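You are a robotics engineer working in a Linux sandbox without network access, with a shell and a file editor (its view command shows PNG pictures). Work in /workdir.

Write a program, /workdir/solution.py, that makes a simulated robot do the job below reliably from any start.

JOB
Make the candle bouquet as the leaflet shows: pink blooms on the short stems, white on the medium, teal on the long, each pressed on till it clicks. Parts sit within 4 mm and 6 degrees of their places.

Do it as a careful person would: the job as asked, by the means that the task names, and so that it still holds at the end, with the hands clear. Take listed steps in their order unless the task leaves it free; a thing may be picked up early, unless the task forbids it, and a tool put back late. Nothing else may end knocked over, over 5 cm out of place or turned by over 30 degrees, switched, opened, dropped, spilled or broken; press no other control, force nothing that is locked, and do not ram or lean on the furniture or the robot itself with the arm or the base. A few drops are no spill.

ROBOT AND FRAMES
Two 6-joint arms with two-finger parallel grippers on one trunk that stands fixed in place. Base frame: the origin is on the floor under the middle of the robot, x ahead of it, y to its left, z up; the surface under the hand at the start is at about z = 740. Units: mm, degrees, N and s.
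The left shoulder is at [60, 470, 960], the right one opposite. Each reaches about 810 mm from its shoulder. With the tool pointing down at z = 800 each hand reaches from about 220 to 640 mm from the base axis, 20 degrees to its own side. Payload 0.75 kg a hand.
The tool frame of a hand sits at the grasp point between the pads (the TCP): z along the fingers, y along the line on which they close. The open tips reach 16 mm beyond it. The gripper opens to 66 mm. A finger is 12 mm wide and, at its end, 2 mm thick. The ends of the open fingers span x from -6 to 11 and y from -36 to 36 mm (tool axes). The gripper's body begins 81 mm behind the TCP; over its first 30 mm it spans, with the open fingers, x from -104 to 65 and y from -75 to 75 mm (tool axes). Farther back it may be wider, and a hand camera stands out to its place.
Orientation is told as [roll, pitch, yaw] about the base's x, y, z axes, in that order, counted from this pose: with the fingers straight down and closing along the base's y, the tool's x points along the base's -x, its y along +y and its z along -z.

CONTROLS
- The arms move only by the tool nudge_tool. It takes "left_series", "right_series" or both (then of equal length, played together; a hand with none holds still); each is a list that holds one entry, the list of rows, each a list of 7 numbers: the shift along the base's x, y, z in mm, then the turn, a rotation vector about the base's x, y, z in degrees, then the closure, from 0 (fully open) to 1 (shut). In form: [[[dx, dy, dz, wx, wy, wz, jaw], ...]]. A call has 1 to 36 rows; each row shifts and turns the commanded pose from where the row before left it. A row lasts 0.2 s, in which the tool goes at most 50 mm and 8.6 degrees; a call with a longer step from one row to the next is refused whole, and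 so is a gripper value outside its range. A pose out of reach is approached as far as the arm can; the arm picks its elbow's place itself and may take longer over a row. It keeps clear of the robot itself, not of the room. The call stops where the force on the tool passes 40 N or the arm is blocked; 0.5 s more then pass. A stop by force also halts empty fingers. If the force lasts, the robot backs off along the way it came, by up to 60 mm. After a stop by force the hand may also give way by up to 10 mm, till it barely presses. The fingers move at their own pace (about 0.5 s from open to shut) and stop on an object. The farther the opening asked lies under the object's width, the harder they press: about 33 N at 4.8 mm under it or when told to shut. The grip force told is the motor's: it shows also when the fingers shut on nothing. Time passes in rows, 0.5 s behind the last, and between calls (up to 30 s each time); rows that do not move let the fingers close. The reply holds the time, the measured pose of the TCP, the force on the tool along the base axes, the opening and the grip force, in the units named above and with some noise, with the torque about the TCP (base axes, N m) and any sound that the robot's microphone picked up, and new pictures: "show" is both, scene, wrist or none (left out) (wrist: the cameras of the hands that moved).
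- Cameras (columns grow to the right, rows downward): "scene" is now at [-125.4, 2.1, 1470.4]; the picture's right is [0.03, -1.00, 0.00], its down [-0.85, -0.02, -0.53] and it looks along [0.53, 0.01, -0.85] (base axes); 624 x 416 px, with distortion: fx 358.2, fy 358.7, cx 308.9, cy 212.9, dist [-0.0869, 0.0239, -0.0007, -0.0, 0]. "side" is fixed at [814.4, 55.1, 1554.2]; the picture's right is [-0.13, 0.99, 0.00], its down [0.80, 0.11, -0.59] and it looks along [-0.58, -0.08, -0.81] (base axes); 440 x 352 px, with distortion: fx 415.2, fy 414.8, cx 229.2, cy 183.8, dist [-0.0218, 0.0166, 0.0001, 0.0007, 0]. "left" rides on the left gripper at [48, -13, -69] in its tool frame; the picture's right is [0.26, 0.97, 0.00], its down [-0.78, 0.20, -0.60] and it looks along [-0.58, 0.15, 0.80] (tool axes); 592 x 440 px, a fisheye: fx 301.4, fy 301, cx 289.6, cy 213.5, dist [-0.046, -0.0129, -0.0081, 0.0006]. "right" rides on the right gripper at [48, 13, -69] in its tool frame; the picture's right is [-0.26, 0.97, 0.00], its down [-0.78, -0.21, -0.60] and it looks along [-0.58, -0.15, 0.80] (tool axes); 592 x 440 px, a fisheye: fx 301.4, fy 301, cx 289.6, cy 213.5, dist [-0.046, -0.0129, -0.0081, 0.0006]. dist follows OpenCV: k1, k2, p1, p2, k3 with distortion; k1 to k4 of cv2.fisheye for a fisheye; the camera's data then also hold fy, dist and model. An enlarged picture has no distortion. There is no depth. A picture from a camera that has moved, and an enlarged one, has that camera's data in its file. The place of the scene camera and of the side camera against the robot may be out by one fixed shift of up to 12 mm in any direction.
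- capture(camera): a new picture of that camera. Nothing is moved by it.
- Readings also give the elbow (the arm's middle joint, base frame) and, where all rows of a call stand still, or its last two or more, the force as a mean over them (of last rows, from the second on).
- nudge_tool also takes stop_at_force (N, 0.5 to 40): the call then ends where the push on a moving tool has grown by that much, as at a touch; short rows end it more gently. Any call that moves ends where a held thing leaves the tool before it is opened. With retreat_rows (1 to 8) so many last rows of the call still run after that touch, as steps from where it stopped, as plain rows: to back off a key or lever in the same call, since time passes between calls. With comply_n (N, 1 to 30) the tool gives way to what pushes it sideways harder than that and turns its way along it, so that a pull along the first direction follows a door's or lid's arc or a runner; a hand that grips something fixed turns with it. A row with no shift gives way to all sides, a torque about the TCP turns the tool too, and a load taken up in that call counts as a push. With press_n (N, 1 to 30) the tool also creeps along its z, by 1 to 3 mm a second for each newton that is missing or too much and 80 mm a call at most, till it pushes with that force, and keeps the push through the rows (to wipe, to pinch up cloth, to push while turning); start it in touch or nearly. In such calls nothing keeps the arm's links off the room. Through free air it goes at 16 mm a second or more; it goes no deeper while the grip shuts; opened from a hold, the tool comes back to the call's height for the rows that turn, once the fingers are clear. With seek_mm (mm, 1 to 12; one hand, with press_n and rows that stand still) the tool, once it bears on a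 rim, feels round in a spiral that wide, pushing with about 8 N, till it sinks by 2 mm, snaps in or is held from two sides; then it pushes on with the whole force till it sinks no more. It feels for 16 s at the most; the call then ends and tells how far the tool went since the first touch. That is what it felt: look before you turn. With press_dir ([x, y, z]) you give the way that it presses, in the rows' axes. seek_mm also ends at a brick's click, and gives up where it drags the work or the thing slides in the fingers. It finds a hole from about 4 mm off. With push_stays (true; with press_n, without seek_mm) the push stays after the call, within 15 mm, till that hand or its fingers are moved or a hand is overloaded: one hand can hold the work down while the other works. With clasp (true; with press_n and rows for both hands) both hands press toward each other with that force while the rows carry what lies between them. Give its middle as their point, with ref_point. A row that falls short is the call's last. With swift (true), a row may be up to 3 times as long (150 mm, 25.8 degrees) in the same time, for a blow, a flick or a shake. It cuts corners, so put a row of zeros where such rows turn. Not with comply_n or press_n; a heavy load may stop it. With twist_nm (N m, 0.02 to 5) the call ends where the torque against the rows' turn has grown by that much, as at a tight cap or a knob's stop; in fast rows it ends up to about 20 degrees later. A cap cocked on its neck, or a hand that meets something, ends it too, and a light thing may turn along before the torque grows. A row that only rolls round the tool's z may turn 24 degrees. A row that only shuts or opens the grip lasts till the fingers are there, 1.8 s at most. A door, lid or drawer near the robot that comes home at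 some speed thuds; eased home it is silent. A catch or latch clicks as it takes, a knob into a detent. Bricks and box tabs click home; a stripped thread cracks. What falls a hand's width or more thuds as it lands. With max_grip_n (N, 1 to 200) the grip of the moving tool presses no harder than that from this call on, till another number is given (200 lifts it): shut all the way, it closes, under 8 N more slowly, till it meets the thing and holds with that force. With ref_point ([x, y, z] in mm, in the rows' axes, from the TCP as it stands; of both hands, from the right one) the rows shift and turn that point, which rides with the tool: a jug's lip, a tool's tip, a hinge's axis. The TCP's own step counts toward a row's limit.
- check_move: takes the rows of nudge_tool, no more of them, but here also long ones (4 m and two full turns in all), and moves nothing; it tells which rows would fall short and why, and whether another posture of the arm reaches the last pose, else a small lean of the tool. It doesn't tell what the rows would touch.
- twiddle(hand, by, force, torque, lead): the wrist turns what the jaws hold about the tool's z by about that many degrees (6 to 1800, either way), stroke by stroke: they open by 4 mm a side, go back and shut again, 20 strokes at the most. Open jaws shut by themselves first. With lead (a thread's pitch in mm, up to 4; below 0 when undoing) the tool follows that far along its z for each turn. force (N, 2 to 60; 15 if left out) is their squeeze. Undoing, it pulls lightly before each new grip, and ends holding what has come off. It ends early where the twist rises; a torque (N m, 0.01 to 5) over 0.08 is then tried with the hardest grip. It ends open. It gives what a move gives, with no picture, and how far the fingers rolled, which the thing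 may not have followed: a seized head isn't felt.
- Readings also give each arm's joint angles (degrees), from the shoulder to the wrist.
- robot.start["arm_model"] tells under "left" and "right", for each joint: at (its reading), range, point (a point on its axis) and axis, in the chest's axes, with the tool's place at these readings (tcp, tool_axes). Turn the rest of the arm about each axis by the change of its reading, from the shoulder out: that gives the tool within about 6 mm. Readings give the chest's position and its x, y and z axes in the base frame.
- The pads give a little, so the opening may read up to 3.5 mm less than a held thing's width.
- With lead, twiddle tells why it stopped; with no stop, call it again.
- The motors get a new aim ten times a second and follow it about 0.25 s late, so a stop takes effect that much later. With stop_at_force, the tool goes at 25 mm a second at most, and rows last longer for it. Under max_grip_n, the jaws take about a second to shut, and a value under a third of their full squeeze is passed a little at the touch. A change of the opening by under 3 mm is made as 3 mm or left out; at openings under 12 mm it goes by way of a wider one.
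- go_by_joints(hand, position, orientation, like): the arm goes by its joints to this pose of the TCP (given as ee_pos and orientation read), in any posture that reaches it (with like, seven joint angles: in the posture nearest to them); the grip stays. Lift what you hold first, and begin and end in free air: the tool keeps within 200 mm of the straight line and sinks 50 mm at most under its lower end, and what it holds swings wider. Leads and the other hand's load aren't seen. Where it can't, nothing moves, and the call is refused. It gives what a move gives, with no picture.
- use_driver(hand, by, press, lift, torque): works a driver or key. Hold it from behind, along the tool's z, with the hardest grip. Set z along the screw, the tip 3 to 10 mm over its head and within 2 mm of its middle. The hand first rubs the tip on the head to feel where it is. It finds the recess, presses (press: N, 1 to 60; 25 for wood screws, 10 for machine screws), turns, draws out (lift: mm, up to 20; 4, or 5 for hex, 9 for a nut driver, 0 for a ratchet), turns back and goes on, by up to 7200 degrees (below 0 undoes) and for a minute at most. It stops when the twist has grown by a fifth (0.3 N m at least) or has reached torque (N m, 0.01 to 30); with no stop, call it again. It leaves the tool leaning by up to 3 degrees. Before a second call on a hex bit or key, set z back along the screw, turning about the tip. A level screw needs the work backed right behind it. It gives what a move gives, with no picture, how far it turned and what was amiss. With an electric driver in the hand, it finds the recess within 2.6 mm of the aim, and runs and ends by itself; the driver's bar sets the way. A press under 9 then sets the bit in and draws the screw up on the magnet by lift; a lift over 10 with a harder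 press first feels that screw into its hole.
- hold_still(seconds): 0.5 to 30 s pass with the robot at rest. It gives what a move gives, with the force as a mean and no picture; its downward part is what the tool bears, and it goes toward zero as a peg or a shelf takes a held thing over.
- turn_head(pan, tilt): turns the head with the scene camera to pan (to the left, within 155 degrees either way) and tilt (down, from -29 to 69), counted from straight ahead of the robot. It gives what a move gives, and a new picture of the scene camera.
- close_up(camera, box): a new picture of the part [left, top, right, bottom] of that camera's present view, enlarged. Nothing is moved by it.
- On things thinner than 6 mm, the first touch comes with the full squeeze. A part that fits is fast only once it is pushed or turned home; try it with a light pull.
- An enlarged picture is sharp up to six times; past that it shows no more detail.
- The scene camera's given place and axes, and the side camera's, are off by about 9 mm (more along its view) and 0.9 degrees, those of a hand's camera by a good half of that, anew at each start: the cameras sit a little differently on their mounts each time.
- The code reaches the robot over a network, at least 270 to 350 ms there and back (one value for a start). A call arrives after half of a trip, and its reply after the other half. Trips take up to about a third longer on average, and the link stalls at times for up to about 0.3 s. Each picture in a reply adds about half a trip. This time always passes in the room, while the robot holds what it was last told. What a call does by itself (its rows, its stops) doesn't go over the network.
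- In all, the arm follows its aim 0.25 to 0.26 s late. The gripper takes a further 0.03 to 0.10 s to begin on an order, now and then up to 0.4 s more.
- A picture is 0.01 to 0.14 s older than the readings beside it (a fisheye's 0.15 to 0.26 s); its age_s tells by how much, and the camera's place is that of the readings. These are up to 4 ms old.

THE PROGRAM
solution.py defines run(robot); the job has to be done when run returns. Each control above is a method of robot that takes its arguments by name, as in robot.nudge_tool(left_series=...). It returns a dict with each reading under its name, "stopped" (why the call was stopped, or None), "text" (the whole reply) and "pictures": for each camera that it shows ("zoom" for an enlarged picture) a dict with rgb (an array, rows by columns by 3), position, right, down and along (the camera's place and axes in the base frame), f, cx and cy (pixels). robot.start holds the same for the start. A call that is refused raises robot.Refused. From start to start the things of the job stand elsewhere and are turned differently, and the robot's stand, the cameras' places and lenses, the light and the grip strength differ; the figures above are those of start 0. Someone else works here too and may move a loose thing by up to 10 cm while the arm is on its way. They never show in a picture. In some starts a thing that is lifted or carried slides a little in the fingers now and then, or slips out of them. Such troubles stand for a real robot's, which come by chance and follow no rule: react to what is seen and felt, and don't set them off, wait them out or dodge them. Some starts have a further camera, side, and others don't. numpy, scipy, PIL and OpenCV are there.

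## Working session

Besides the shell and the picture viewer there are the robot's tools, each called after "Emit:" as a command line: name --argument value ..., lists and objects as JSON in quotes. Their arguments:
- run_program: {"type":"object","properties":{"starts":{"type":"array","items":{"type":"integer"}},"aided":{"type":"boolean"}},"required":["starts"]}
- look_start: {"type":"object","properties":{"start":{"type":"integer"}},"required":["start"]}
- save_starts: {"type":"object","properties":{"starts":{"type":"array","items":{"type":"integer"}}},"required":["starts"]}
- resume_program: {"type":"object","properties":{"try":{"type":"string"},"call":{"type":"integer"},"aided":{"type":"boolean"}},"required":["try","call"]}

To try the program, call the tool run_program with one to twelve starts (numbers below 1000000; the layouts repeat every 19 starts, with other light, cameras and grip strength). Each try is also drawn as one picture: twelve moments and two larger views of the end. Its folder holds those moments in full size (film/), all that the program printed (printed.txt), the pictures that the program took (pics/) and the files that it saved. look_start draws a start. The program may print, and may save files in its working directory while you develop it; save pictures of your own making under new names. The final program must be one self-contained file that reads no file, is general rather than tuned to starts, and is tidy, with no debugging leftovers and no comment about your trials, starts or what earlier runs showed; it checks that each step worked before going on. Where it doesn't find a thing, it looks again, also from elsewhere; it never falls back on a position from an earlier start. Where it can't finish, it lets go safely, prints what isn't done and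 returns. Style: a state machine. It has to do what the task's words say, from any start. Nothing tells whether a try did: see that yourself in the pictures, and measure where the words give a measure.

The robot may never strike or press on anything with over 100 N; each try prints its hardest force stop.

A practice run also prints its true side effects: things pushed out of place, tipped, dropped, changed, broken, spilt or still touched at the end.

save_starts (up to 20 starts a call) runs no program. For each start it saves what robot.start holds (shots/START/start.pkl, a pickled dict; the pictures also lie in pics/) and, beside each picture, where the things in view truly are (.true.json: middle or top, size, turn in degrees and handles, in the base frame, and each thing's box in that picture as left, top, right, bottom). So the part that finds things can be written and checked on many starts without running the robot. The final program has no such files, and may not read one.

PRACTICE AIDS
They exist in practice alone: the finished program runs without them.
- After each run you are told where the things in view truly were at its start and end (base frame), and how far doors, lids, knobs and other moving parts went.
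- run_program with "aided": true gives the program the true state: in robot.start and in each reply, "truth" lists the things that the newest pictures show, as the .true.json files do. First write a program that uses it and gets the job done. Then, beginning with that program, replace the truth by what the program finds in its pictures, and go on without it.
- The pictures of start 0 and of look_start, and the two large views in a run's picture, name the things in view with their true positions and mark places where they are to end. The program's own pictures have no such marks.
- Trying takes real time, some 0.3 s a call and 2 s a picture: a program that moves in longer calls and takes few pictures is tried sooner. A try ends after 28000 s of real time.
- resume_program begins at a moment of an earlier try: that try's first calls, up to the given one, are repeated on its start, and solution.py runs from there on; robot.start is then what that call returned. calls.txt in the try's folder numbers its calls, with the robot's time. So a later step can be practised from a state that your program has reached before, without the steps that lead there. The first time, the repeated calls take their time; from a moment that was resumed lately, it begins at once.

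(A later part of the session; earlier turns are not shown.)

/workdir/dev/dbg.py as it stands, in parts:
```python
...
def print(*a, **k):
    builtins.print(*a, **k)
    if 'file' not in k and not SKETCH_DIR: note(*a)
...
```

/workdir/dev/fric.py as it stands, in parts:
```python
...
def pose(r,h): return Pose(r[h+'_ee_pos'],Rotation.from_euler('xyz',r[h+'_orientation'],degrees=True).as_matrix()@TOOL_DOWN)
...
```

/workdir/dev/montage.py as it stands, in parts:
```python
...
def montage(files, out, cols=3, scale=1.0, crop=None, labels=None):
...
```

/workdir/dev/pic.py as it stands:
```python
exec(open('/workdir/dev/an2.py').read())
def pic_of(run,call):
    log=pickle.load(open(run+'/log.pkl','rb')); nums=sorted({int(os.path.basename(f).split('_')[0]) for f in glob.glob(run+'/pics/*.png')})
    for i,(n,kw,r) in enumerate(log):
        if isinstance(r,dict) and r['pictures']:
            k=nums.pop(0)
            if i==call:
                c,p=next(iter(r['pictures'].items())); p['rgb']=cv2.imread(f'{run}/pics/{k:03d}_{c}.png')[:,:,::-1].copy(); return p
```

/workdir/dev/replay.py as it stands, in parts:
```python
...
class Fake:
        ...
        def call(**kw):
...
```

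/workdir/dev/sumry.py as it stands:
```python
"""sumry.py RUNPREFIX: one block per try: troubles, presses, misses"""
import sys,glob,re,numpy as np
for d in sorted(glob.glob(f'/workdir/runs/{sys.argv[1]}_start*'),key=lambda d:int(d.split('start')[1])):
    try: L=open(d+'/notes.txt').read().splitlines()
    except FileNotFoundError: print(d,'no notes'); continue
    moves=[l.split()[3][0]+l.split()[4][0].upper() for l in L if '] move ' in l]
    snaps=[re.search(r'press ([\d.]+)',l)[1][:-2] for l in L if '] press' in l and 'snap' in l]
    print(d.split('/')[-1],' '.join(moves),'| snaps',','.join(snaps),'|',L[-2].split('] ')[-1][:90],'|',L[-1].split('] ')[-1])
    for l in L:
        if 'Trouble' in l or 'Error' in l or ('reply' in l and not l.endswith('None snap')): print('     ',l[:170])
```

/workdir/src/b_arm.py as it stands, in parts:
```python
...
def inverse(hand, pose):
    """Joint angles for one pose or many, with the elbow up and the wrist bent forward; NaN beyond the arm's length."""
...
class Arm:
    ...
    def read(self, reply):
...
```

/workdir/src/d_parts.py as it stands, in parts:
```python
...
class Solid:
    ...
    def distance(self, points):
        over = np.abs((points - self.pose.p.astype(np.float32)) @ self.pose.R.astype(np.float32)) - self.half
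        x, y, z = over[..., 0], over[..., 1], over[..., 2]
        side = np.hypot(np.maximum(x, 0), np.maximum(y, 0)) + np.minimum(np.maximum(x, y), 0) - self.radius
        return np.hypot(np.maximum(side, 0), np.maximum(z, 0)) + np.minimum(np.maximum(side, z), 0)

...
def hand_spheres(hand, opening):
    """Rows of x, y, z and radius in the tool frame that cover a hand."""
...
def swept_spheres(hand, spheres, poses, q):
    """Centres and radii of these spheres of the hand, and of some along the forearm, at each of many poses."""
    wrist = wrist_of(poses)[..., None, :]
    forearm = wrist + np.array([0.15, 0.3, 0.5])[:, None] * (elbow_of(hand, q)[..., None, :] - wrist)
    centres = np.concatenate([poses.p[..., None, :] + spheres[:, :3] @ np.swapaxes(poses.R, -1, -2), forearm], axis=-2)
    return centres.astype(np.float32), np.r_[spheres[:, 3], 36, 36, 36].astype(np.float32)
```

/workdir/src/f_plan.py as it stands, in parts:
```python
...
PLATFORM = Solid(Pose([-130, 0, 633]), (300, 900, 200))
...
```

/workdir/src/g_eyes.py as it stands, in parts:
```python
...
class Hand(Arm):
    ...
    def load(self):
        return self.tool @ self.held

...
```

Emit:
run_program --starts '[2,5,13]' --aided true

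```text
start 2: the program ran to its end; ended at 793 s after 470 calls; force stops 0; side effects: none; picture: runs/014_start2/film.png
truly, at the start (base frame, mm): planter block middle [443.0, -61.0, 770.0], turned 86.0 degrees; short stem middle [360.0, 160.0, 792.0], turned -90.0 degrees; short stem middle [405.0, 160.0, 792.0], turned -90.0 degrees; medium stem middle [449.0, 160.0, 807.0], turned -90.0 degrees; medium stem middle [496.0, 161.0, 807.0], turned -90.0 degrees; long stem middle [542.0, 159.0, 822.0], turned -90.0 degrees; pink bloom candle middle [558.0, 10.0, 753.0], turned -102.0 degrees; pink bloom candle middle [460.0, -272.0, 753.0], turned 138.0 degrees; white bloom candle middle [400.0, 49.0, 753.0], turned 100.0 degrees; white bloom candle middle [576.0, -63.0, 753.0], turned 86.0 degrees; teal bloom candle middle [313.0, -206.0, 753.0], turned -66.0 degrees
truly, at the end (base frame, mm): planter block middle [443.0, -61.0, 770.0], turned 86.0 degrees; short stem middle [404.0, -94.0, 807.0], turned -89.0 degrees; short stem middle [481.0, -27.0, 807.0], turned -87.0 degrees; medium stem middle [475.0, -100.0, 822.0], turned -122.0 degrees; medium stem middle [409.0, -22.0, 822.0], turned -144.0 degrees; long stem middle [443.0, -62.0, 837.0], turned -92.0 degrees; pink bloom candle middle [403.0, -92.0, 858.0], turned -83.0 degrees; pink bloom candle middle [480.0, -25.0, 858.0], turned 179.0 degrees; white bloom candle middle [409.0, -21.0, 888.0], turned 128.0 degrees; white bloom candle middle [474.0, -100.0, 888.0], turned 22.0 degrees; teal bloom candle middle [443.0, -64.0, 918.0], turned -38.0 degrees
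Trouble: the bloom doesn't click home
Trouble: the teal part isn't seen ahead of the fingers
The bouquet is finished.
cpu 76 calls 470 time 789.1

start 5: the program ran to its end; ended at 851 s after 452 calls; force stops 0; side effects: none; picture: runs/014_start5/film.png
truly, at the start (base frame, mm): planter block middle [383.0, -50.0, 770.0], turned 127.0 degrees; short stem middle [260.0, 110.0, 792.0], turned -90.0 degrees; short stem middle [305.0, 110.0, 792.0], turned -90.0 degrees; medium stem middle [349.0, 110.0, 807.0], turned -90.0 degrees; medium stem middle [396.0, 111.0, 807.0], turned -90.0 degrees; long stem middle [442.0, 109.0, 822.0], turned -90.0 degrees; pink bloom candle middle [319.0, -175.0, 753.0], turned 176.0 degrees; pink bloom candle middle [409.0, -210.0, 753.0], turned -133.0 degrees; white bloom candle middle [311.0, -376.0, 753.0], turned -37.0 degrees; white bloom candle middle [329.0, -296.0, 753.0], turned 25.0 degrees; teal bloom candle middle [233.0, -346.0, 753.0], turned 71.0 degrees; bouquet leaflet middle [616.0, -95.0, 873.0], turned -96.0 degrees
truly, at the end (base frame, mm): planter block middle [382.0, -51.0, 770.0], turned 126.0 degrees; short stem middle [432.0, -58.0, 807.0], turned -167.0 degrees; short stem middle [331.0, -44.0, 807.0], turned -46.0 degrees; medium stem middle [374.0, -102.0, 822.0], turned -75.0 degrees; medium stem middle [389.0, 0.0, 822.0], turned -143.0 degrees; long stem middle [381.0, -51.0, 837.0], turned -120.0 degrees; pink bloom candle middle [331.0, -45.0, 858.0], turned 124.0 degrees; pink bloom candle middle [431.0, -57.0, 858.0], turned -117.0 degrees; white bloom candle middle [374.0, -104.0, 888.0], turned 57.0 degrees; white bloom candle middle [387.0, 0.0, 888.0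], turned 83.0 degrees; teal bloom candle middle [379.0, -52.0, 918.0], turned -20.0 degrees
Trouble: the right arm's move ended early: out of reach
Trouble: the right arm's move ended early: out of reach
Trouble: the right arm's move ended early: out of reach
The bouquet is finished.
cpu 86 calls 452 time 846.9

start 13: the program ran to its end; ended at 739 s after 426 calls; force stops 0; side effects: none; picture: runs/014_start13/film.png
truly, at the start (base frame, mm): planter block middle [495.0, -103.0, 770.0], turned 26.0 degrees; short stem middle [360.0, 110.0, 792.0], turned -90.0 degrees; short stem middle [405.0, 110.0, 792.0], turned -90.0 degrees; medium stem middle [449.0, 110.0, 807.0], turned -90.0 degrees; medium stem middle [496.0, 111.0, 807.0], turned -90.0 degrees; long stem middle [542.0, 109.0, 822.0], turned -90.0 degrees; pink bloom candle middle [356.0, -279.0, 753.0], turned -89.0 degrees; pink bloom candle middle [551.0, -267.0, 753.0], turned -165.0 degrees; white bloom candle middle [475.0, -273.0, 753.0], turned 68.0 degrees; white bloom candle middle [322.0, -387.0, 753.0], turned 128.0 degrees; teal bloom candle middle [451.0, -371.0, 753.0], turned 109.0 degrees
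truly, at the end (base frame, mm): planter block middle [494.0, -102.0, 770.0], turned 26.0 degrees; short stem middle [542.0, -119.0, 807.0], turned -176.0 degrees; short stem middle [446.0, -86.0, 807.0], turned -149.0 degrees; medium stem middle [477.0, -151.0, 822.0], turned -63.0 degrees; medium stem middle [511.0, -55.0, 822.0], turned -78.0 degrees; long stem middle [496.0, -102.0, 837.0], turned -54.0 degrees; pink bloom candle middle [444.0, -87.0, 858.0], turned -74.0 degrees; pink bloom candle middle [541.0, -120.0, 858.0], turned -115.0 degrees; white bloom candle middle [510.0, -57.0, 888.0], turned 50.0 degrees; white bloom candle middle [476.0, -152.0, 888.0], turned -156.0 degrees; teal bloom candle middle [497.0, -101.0, 918.0], turned 175.0 degrees
Trouble: the white part isn't where it was seen
The bouquet is finished.
cpu 75 calls 426 time 735.0
```

```bash
cd /workdir && python3 dev/sumry.py 014; ls runs/014_start2 runs/014_start2/film | head -30; cat > dev/final.py <<'EOF'
import sys,glob,pickle,numpy as np
def report(T):
    b=[t for t in T if t['name'].startswith('planter')][0]; c=np.array(b['centre'][:2]); a=np.radians(b['yaw']); R=np.array([[np.cos(a),-np.sin(a)],[np.sin(a),np.cos(a)]])
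    H=c+np.array([[0,0],[36,36],[-36,36],[-36,-36],[36,-36]])@R.T; out=[]
    for t in T:
        if 'stem' in t['name'] or 'bloom' in t['name']:
            d=np.array(t['centre'][:2])-H; d=d[np.linalg.norm(d,axis=1).argmin()]
            out.append(f"{t['name'][:2]} ({d[0]:.1f},{d[1]:.1f}) z{t['centre'][2]:.0f} t{t.get('tilt','')}")
    return ' | '.join(out)
if __name__=='__main__':
  for d in sorted(glob.glob(f'/workdir/runs/{sys.argv[1]}_start*')):
    log=pickle.load(open(d+'/log.pkl','rb')); T=[r['truth'] for n,k,r in log if isinstance(r,dict) and r.get('truth')]
    print(d.split('/')[-1],report(max(T[-4:],key=len)))
EOF
python3 dev/final.py 014; python3 dev/final.py 013 | head -1
```

```text
014_start2 sL sL pR pL mL mL wL wR lL tR tL | snaps 13,16,19,16,16 | The bouquet is finished. | cpu 76 calls 470 time 789.1
      [295 511s] Trouble: the bloom doesn't click home
      [422 713s] Trouble: the teal part isn't seen ahead of the fingers
014_start5 sR sR pR pR mR mL wR wR lL tR tR tR tR | snaps 16,16,16,19,16 | The bouquet is finished. | cpu 86 calls 452 time 846.9
      [381 719s] Trouble: the right arm's move ended early: out of reach
      [395 746s] Trouble: the right arm's move ended early: out of reach
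      [409 773s] Trouble: the right arm's move ended early: out of reach
014_start13 sR sL pR pR mR mL wR wR wR lL tR | snaps 13,16,16,19,19 | The bouquet is finished. | cpu 75 calls 426 time 735.0
      [262 468s] Trouble: the white part isn't where it was seen
runs/014_start2:
calls.txt
film
film.png
log.pkl
notes.txt
pics
printed.txt
solution.py

runs/014_start2/film:
00_0s.png
01_33s.png
02_89s.png
03_121s.png
04_179s.png
05_242s.png
06_342s.png
07_469s.png
08_553s.png
09_624s.png
10_729s.png
11_793s.png
014_start13 sh (-0.1,-0.4) z807 t2 | sh (0.1,-0.6) z807 t2 | me (-0.4,-0.9) z822 t1 | me (0.4,-1.1) z822 t2 | lo (2.0,0.0) z837 t1 | pi (-1.9,-1.6) z858 t2 | pi (-1.1,-1.4) z858 t2 | wh (-0.6,-3.1) z888 t2 | wh (-1.4,-1.9) z888 t1 | te (3.0,1.0) z918 t1
014_start2 sh (-0.6,0.4) z807 t2 | sh (-0.4,0.6) z807 t2 | me (-1.4,-0.6) z822 t1 | me (-0.6,0.6) z822 t1 | lo (0.0,-1.0) z837 t1 | pi (-1.6,2.4) z858 t2 | pi (-1.4,2.6) z858 t2 | wh (-0.6,1.6) z888 t1 | wh (-2.4,-0.6) z888 t1 | te (0.0,-3.0) z918 t1
014_start5 sh (-0.3,1.0) z807 t2 | sh (-0.7,-1.0) z807 t2 | me (-0.0,-0.7) z822 t2 | me (-1.0,0.7) z822 t2 | lo (-1.0,0.0) z837 t2 | pi (-0.7,-2.0) z858 t2 | pi (-1.3,2.0) z858 t2 | wh (-0.0,-2.7) z888 t2 | wh (-3.0,0.7) z888 t2 | te (-3.0,-1.0) z918 t2
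013_start18 sh (1.3,0.5) z807 t2 | sh (-0.3,-1.5) z807 t2 | me (-0.5,-0.3) z822 t1 | me (0.5,0.3) z822 t1 | lo (1.0,0.0) z837 t1 | pi (2.3,0.5) z858 t2 | pi (0.7,-2.5) z858 t2 | wh (2.5,1.3) z888 t1 | wh (-2.5,0.7) z888 t1 | te (3.0,1.0) z918 t1
```

```bash
cd /workdir && awk -F'[[ ]' '$2>=268 && $2<=300' runs/014_start2/notes.txt | grep -v "planter\|errors" | cut -c1-170; echo; awk -F'[[ ]' '$2>=408 && $2<=423' runs/014_start2/notes.txt | grep -v "planter\|errors" | cut -c1-190; echo;  awk -F'[[ ]' '$2>=372 && $2<=383' runs/014_start5/notes.txt | grep -v "planter\|errors" | cut -c1-190; grep "] move teal" runs/014_start5/notes.txt; tail -n +380 runs/014_start5/calls.txt | head -0
```

```text
[269 466s] == PLAN
[269 466s] move white left ('loose', 2) 1 30.0 -80.3 -54.07 0.91
[269 466s] == FETCH
[272 477s] bloom [-0.55  2.44  1.85  1.44 -0.   -0.  ] 70 0.95 [0.45 0.95 0.66 0.75 0.72 1.  ]
[272 477s] station 1 seen [407.62  51.54 742.33] planned [402.  58. 740.] miss [ 12.62 -29.36 -33.17  -0.07  -0.77   0.01] trim [-4.02  4.71  1.65]
[275 481s] bloom [0.33 0.99 0.12 2.36 0.07 0.  ] 72 0.95 [0.27 0.56 0.29 0.55 0.53 1.  ]
[275 481s] station 2 seen [404.24  49.2  744.97] planned [402.  58. 740.] miss [ -4.76  -1.4  -13.93   0.15   0.62   0.4 ] trim [-4.02  4.71  1.65]
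[277 483s] bloom [ 0.41  0.31 -0.28  2.77  0.02  0.  ] 72 0.96 [0.26 0.54 0.22 0.48 0.44 1.  ]
[277 483s] station 2 seen [404.35  49.12 745.19] planned [402.  58. 740.] miss [ 0.45 -1.08  0.99 -0.11 -0.11 -0.04] trim [-4.02  4.71  1.65]
[278 485s] width 43.7
[279 488s] == CROWN
[282 492s] top match 1.0
[282 492s] stem [-5.92  5.36  3.78  1.54  1.77  0.  ] 95 0.99 [0.83 0.88 0.41 0.44 0.42 1.  ]
[283 492s] bloom [ 0.84 -0.8  -0.54  0.36  0.08 -0.  ] 101 0.92 [0.09 0.09 0.07 0.24 0.24 1.  ]
[283 492s] held change [-0.72  0.2   1.04 -0.13  0.33  0.08]
[283 492s] miss 26 [  2.89  -9.24 -11.79  -2.36   1.18  -0.34] trim [-4.45  2.43  1.97]
[287 498s] stem [-1.71  0.68  0.33  0.21  0.21 -0.  ] 97 1.0 [0.73 0.73 0.3  0.37 0.37 1.  ]
[287 498s] miss 14 [ -0.45   0.1  -10.04   0.05   0.19  -0.14] trim [-4.48  2.14  2.01]
[290 501s] stem [ 0.55  0.11  0.86  0.23  0.17 -0.  ] 94 0.97 [0.88 0.89 0.29 0.43 0.43 1.  ]
[290 501s] miss 14 [-0.17  0.17 -0.63  0.13  0.24 -0.14] trim [-4.48  1.85  2.02]
[290 501s]    truth above [-1.  3. 91.] tilts 1 1 world err [ 3.22 -0.46  3.89]
[291 504s] engaged [-0.73  0.43  7.23 -0.55 -0.36  0.02] [-1.4  1.8  5.3]
[292 506s] press 4.0 [-0.43  0.63  7.13  0.02 -0.11  0.04] [-3.74  4.73  7.71] 
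[293 508s] press 7.0 [ 0.27  0.23  6.83 -0.05 -0.17  0.24] [ 0.13  0.49 10.94] 
[294 510s] press 10.0 [-0.33 -0.27  6.53 -0.03 -0.05 -0.12] [-2.41  2.24 14.4 ] 
[295 511s] Trouble: the bloom doesn't click home
[295 511s] == RECOVER
[299 516s] == SURVEY

[410 686s] stem [-1.13  2.16  0.26  0.97  0.4   0.  ] 359 0.98 [0.13 0.15 0.08 0.08 0.06 1.  ]
[410 686s] standing 0.26
[410 686s] == SURVEY
[416 697s] == PLAN
[416 697s] move teal right ('loose', 0) 0 40.0 76.74 62.29 0.82
[416 697s] == FETCH
[420 711s] bloom [-2.73 -7.14  7.98 -1.14 -0.23  0.  ] 70 0.93 [0.43 0.74 0.57 0.79 0.74 1.  ]
[420 711s] station 1 seen [ 311.59 -213.94  737.75] planned [ 316. -198.  740.] miss [  1.99   2.66 -46.55  -0.04   0.09  -0.25] trim [ 0.61  2.55 -0.99]
[422 713s] Trouble: the teal part isn't seen ahead of the fingers
[422 713s] == RECOVER

[375 703s] == PLAN
[375 703s] move teal right ('loose', 0) 0 35.0 109.43 52.24 1.43
[375 703s] == FETCH
[378 715s] bloom [ 1.03 -3.41  3.04 -0.14 -0.27  0.  ] 68 0.91 [0.38 0.89 0.63 0.71 0.72 1.  ]
[378 715s] station 1 seen [ 232.88 -343.37  741.92] planned [ 238. -348.  740.] miss [ -9.72  22.73 -44.48  -0.86  -0.8   -0.02] trim [ 0.5   0.93 -0.15]
[380 717s] bloom [ 0.65 -0.83  0.34 -0.06 -0.56  0.  ] 64 0.85 [0.24 0.54 0.24 0.49 0.54 1.  ]
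[380 717s] station 2 seen [ 232.84 -342.32  742.31] planned [ 238. -348.  740.] miss [  1.14   1.38 -15.29   0.01  -0.25  -0.24] trim [ 0.5   0.93 -0.15]
[381 719s] Trouble: the right arm's move ended early: out of reach
[381 719s] == RECOVER
[375 703s] move teal right ('loose', 0) 0 35.0 109.43 52.24 1.43
[390 732s] move teal right ('loose', 0) 0 35.0 109.43 52.24 1.43
[404 759s] move teal right ('loose', 0) 0 30.0 109.43 52.24 1.56
[418 786s] move teal right ('loose', 0) 0 40.0 124.43 32.24 1.84
```

```bash
cd /workdir && cat > dev/show.py <<'EOF'
"""show.py RUN cols scale call...: montage of the pictures of these calls"""
exec(open('/workdir/dev/pic.py').read())
run,cols,scale=sys.argv[1],int(sys.argv[2]),float(sys.argv[3]); fs=[]
for c in sys.argv[4:]:
    f=f'/tmp/c{c}.png'; cv2.imwrite(f,(255*(pic_of(run,int(c))['rgb'][:,:,::-1]/255.)**.8).astype(np.uint8)); fs.append(f)
montage(fs,'/tmp/m.png',cols,scale)
EOF
python3 dev/show.py runs/014_start2 3 0.75 282 283 287 290 420 422
python3 - <<'EOF'
import pickle
log=pickle.load(open('/workdir/runs/014_start5/log.pkl','rb'))
print(log[381][2]['text'][:1500])
log=pickle.load(open('/workdir/runs/014_start2/log.pkl','rb'))
for c in (283,290,299,300):
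  if log[c][2].get('truth'): print(c,[(t['name'][:6],t['centre'],t['tilt']) for t in log[c][2]['truth'] if t['name'][:2] in ('wh','me')])
EOF
```

```text
time_s: 719.3
left_ee_pos: [301.2, 397.3, 1059.7]
left_orientation: [0.9, -0.2, -20.6]
left_force: [5.1, -1.9, 2.3]
left_torque: [-0.15, -0.16, 0.02]
left_grip_width: 17.7
left_gripper_force: 0.1
left_joint angles: [17.5, -20.5, 0.0, 110.9, -0.9, 89.3, -3.1]
left_elbow: [13.0, 485.1, 1262.0]
right_ee_pos: [232.8, -342.5, 768.7]
right_orientation: [0.5, -35.9, 109.4]
right_force: [-3.7, -0.8, 3.5]
right_torque: [0.14, 0.13, 0.12]
right_grip_width: 56.8
right_gripper_force: 0.1
right_joint angles: [4.8, 18.9, 0.0, 149.5, 60.8, 40.3, -162.0]
right_elbow: [213.0, -456.8, 1224.0]
right hand out of reach, approached as far as the arm can: row 3 (row 3: the arm would meet the robot's body; short by 5.0 mm and 0.0 degrees)
right joints allow a turn about the tool's z of: [190.0, -10.0]
chest position: [-0.0, -0.0, 959.9]
chest axes: [[1.0, 0.0, 0.0], [0.0, 1.0, 0.0], [0.0, 0.0, 1.0]]
head pan, tilt: [0.0, 54.1]
283 [('medium', [475.0, -99.0, 822.0], 1), ('medium', [409.0, -22.0, 822.0], 1), ('white ', [406.0, -9.0, 935.0], 2), ('white ', [576.0, -63.0, 753.0], 0)]
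290 [('medium', [475.0, -99.0, 822.0], 1), ('medium', [409.0, -22.0, 822.0], 1), ('white ', [408.0, -19.0, 913.0], 1), ('white ', [576.0, -63.0, 753.0], 0)]
299 [('medium', [475.0, -99.0, 822.0], 1), ('medium', [409.0, -22.0, 822.0], 0), ('white ', [408.0, -8.0, 933.0], 3), ('white ', [576.0, -63.0, 753.0], 0)]
300 [('medium', [475.0, -99.0, 822.0], 1), ('medium', [409.0, -22.0, 822.0], 0), ('white ', [300.0, 401.0, 1055.0], 32), ('white ', [576.0, -63.0, 753.0], 0)]
```

View /tmp/m.png

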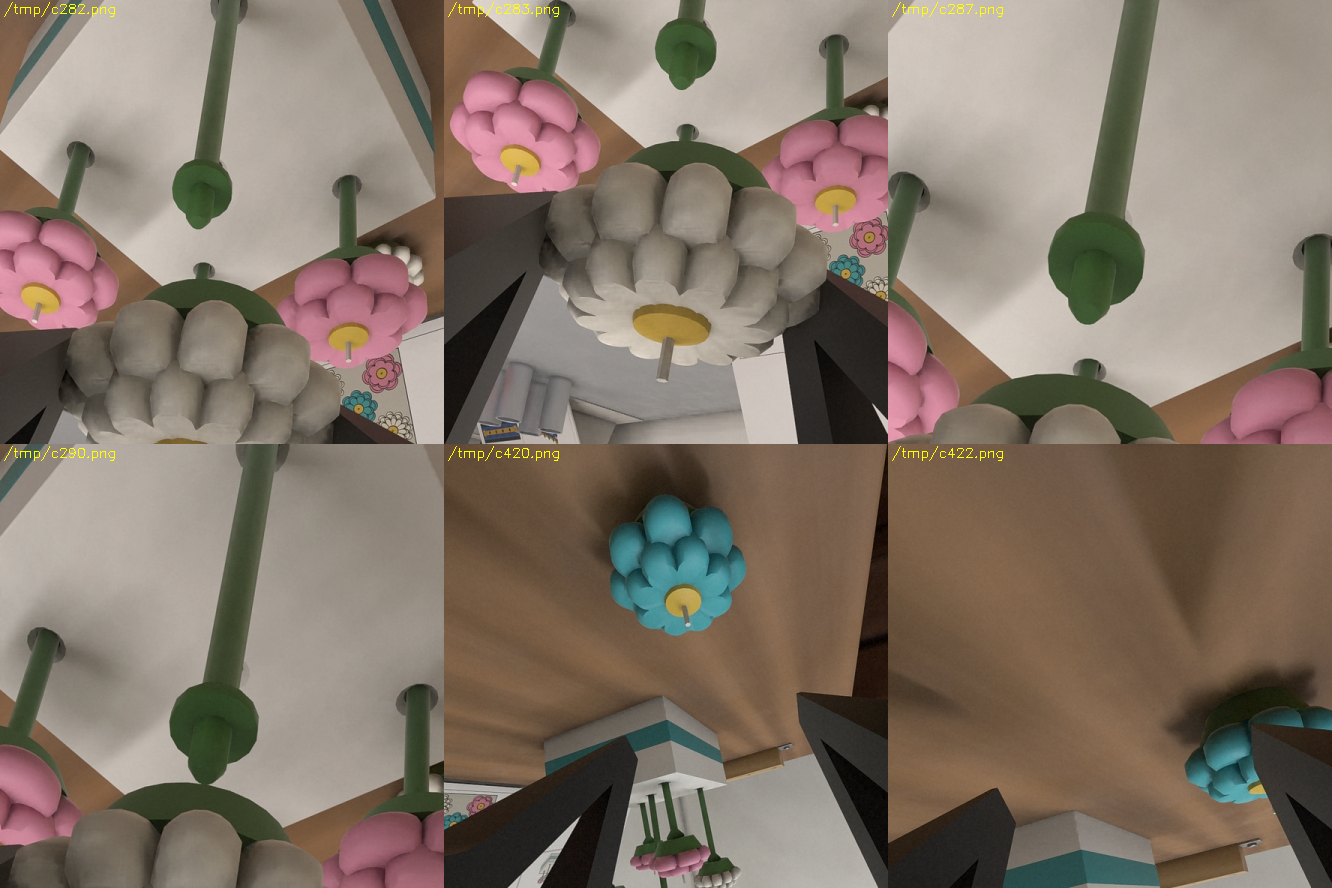

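```bash
cd /workdir && cat > dev/bias.py <<'EOF'
import sys,glob,re,numpy as np
np.set_printoptions(precision=1,suppress=True)
def vec(l,k=0): return np.array(re.findall(r'\[([-\d. e+]+)\]',l)[k].split(),float)
A=[]
for pre in sys.argv[1:]:
 for d in sorted(glob.glob(f'/workdir/runs/{pre}_start*')):
    L=open(d+'/notes.txt').read().splitlines()
    for i,l in enumerate(L):
        if '] move ' in l: mv=l.split(); az=np.radians(float(mv[-2])); R=np.array([[np.cos(az),np.sin(az)],[-np.sin(az),np.cos(az)]])
        if 'held change' in l: hc=vec(l)
        if 'truth above' in l:
            t=vec(l); m=vec(L[i-1]); e=R@(t[:2]+m[:2]); P=[x for x in L[i+1:i+18] if '] press' in x or 'engaged' in x]
            last=vec(P[-1]); A.append([*e,*(R@last[:2]),t[2]+m[2]-{'p':74,'w':89,'t':104}[mv[3][0]]])
            print(d[-8:],mv[3][0],mv[4][0],mv[-4],'err(along,across)',e,'dz %.1f'%A[-1][-1],'engaged',R@vec(P[0])[:2],'%.1f'%vec(P[0])[2],'end',R@last[:2],last[2],'snap' in P[-1],'held',hc[:3],hc[4])
print(np.mean(A,0),np.std(A,0))
EOF
python3 dev/bias.py 014
```

```text
_start13 p r 40.0 err(along,across) [-1.8 -0.4] dz 1.8 engaged [-1.  -0.3] 3.2 end [-1.8  0.5] -3.0 True held [-0.7 -0.   1.8] 1.22
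_start13 p r 35.0 err(along,across) [-0.7 -0.7] dz 0.5 engaged [-0.  -1.1] 2.0 end [-1.2 -0.1] -1.95 True held [-1.1  0.3  1.2] -0.21
_start13 w r 35.0 err(along,across) [-0.7  1.3] dz 0.9 engaged [-0.4  0.5] 2.6 end [-0.8 -1. ] -1.82 True held [-0.7 -0.7  0.3] 0.08
_start13 w r 35.0 err(along,across) [-2.7 -0.2] dz 0.7 engaged [ 0.5 -0.2] 4.0 end [0.3 0.2] -2.32 True held [-0.9 -0.9 -0.3] 1.41
_start13 t r 40.0 err(along,across) [-0.4 -0.2] dz -0.2 engaged [0.  0.2] 3.3 end [-0.4 -0.3] -1.1 True held [-0.2 -0.4 -0.2] 0.33
4_start2 p r 40.0 err(along,across) [0.1 1.3] dz 0.7 engaged [-0.7 -0.7] 2.2 end [-1.1 -0.2] -1.97 True held [-0.1  0.2  0. ] 0.66
4_start2 p l 35.0 err(along,across) [-1.6 -0. ] dz 0.7 engaged [-1.7 -0.2] 0.6 end [ 0.  -0.6] -1.88 True held [-1.   0.8  0.6] 0.67
4_start2 w l 30.0 err(along,across) [-3.3  0.9] dz 1.4 engaged [-0.8 -0.3] 7.2 end [ 0.  -0.4] 6.53 False held [-0.7  0.2  1. ] 0.33
4_start2 w l 30.0 err(along,across) [0.1 0.6] dz 1.1 engaged [ 0.1 -0.5] 1.8 end [-0.5  0.4] -2.23 True held [ 0.4 -0.1 -0.2] -2.25
4_start2 w r 40.0 err(along,across) [-2.7  0.5] dz 0.8 engaged [ 0.4 -1. ] 0.8 end [-0.2 -0.6] -1.65 True held [-0.5  0.   0.3] -0.2
4_start2 t l 35.0 err(along,across) [ 1.4 -1.1] dz 0.2 engaged [-1.2 -0.6] 1.9 end [-1.1  0.7] -1.55 True held [-0.2  0.4  0.1] -0.15
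4_start5 p r 40.0 err(along,across) [-1.7 -0.6] dz 1.0 engaged [ 0.5 -0.9] 2.3 end [-0.6 -1.1] -1.93 True held [-1.6 -0.3  2.3] -0.42
4_start5 p r 40.0 err(along,across) [-1.5  0.6] dz 0.6 engaged [-0.9 -0.8] 1.2 end [-1.1  0.9] -1.71 True held [-1.4 -0.2  1.3] -0.43
4_start5 w r 35.0 err(along,across) [-1.1  2.4] dz 0.8 engaged [-0.2 -1.2] 2.8 end [-0.8  0.1] -1.87 True held [-1.2 -0.3  1.1] 1.38
4_start5 w r 35.0 err(along,across) [-3.1 -0.7] dz 1.0 engaged [1.2 0.9] 3.1 end [-0.1 -0.8] -1.5 True held [-1.4 -0.8  0.7] -0.85
4_start5 t r 40.0 err(along,across) [-2.5 -0.3] dz 0.7 engaged [-0.6 -0.1] 2.9 end [-0.1  0.3] -1.75 True held [-0.3 -1.  -0. ] -0.33
[-1.4  0.2 -0.6 -0.1  0.8] [1.3 0.9 0.5 0.6 0.4]
```

```bash
cd /workdir && cat > /tmp/t.py <<'EOF'
exec(open('/workdir/dev/fric.py').read().split("if __name__")[0])
log=pickle.load(open('runs/014_start5/log.pkl','rb'))
for c in (381,395,409,423,424,425,426):
    r=log[c][2]
    if 'right_ee_pos' not in r: continue
    p=pose(r,'right'); q=inverse('right',p); cs,rs=swept_spheres('right',hand_spheres('right',57),p,q); g=PLATFORM.distance(cs)-rs
    print(c,p.p,r['right_orientation'],g.min(),cs[g.argmin()],rs[g.argmin()],[v for k,v in r.items() if 'out of' in k])
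EOF
python3 /tmp/t.py
```

```text
381 [ 232.8 -342.5  768.7] [0.5, -35.9, 109.4] 7.832823 [ 194.76 -393.6   834.88] 17.0 ["row 3 (row 3: the arm would meet the robot's body; short by 5.0 mm and 0.0 degrees)"]
395 [ 233.5 -342.7  767.9] [0.3, -35.9, 109.5] 8.286869 [ 195.27 -393.85  833.93] 17.0 ["row 3 (row 3: the arm would meet the robot's body; short by 5.0 mm and 0.0 degrees)"]
409 [ 232.9 -342.5  767.1] [0.7, -30.8, 109.5] 6.455534 [ 193.22 -387.99  836.34] 17.0 ["row 3 (row 3: the arm would meet the robot's body; short by 4.0 mm and 0.0 degrees)"]
423 [ 233.1 -342.3  763.4] [0.0, -41.1, 124.5] 22.60382 [ 209.6  -393.74  815.  ] 17.0 []
425 [ 233.5 -342.2  763.3] [0.3, -41.1, 124.2] 23.080048 [ 210.08 -393.48  815.09] 17.0 []
426 [ 232.  -341.9  821.9] [0.5, -41.3, 124.2] 26.782593 [ 205.67 -373.08  841.99] 10.0 []
```

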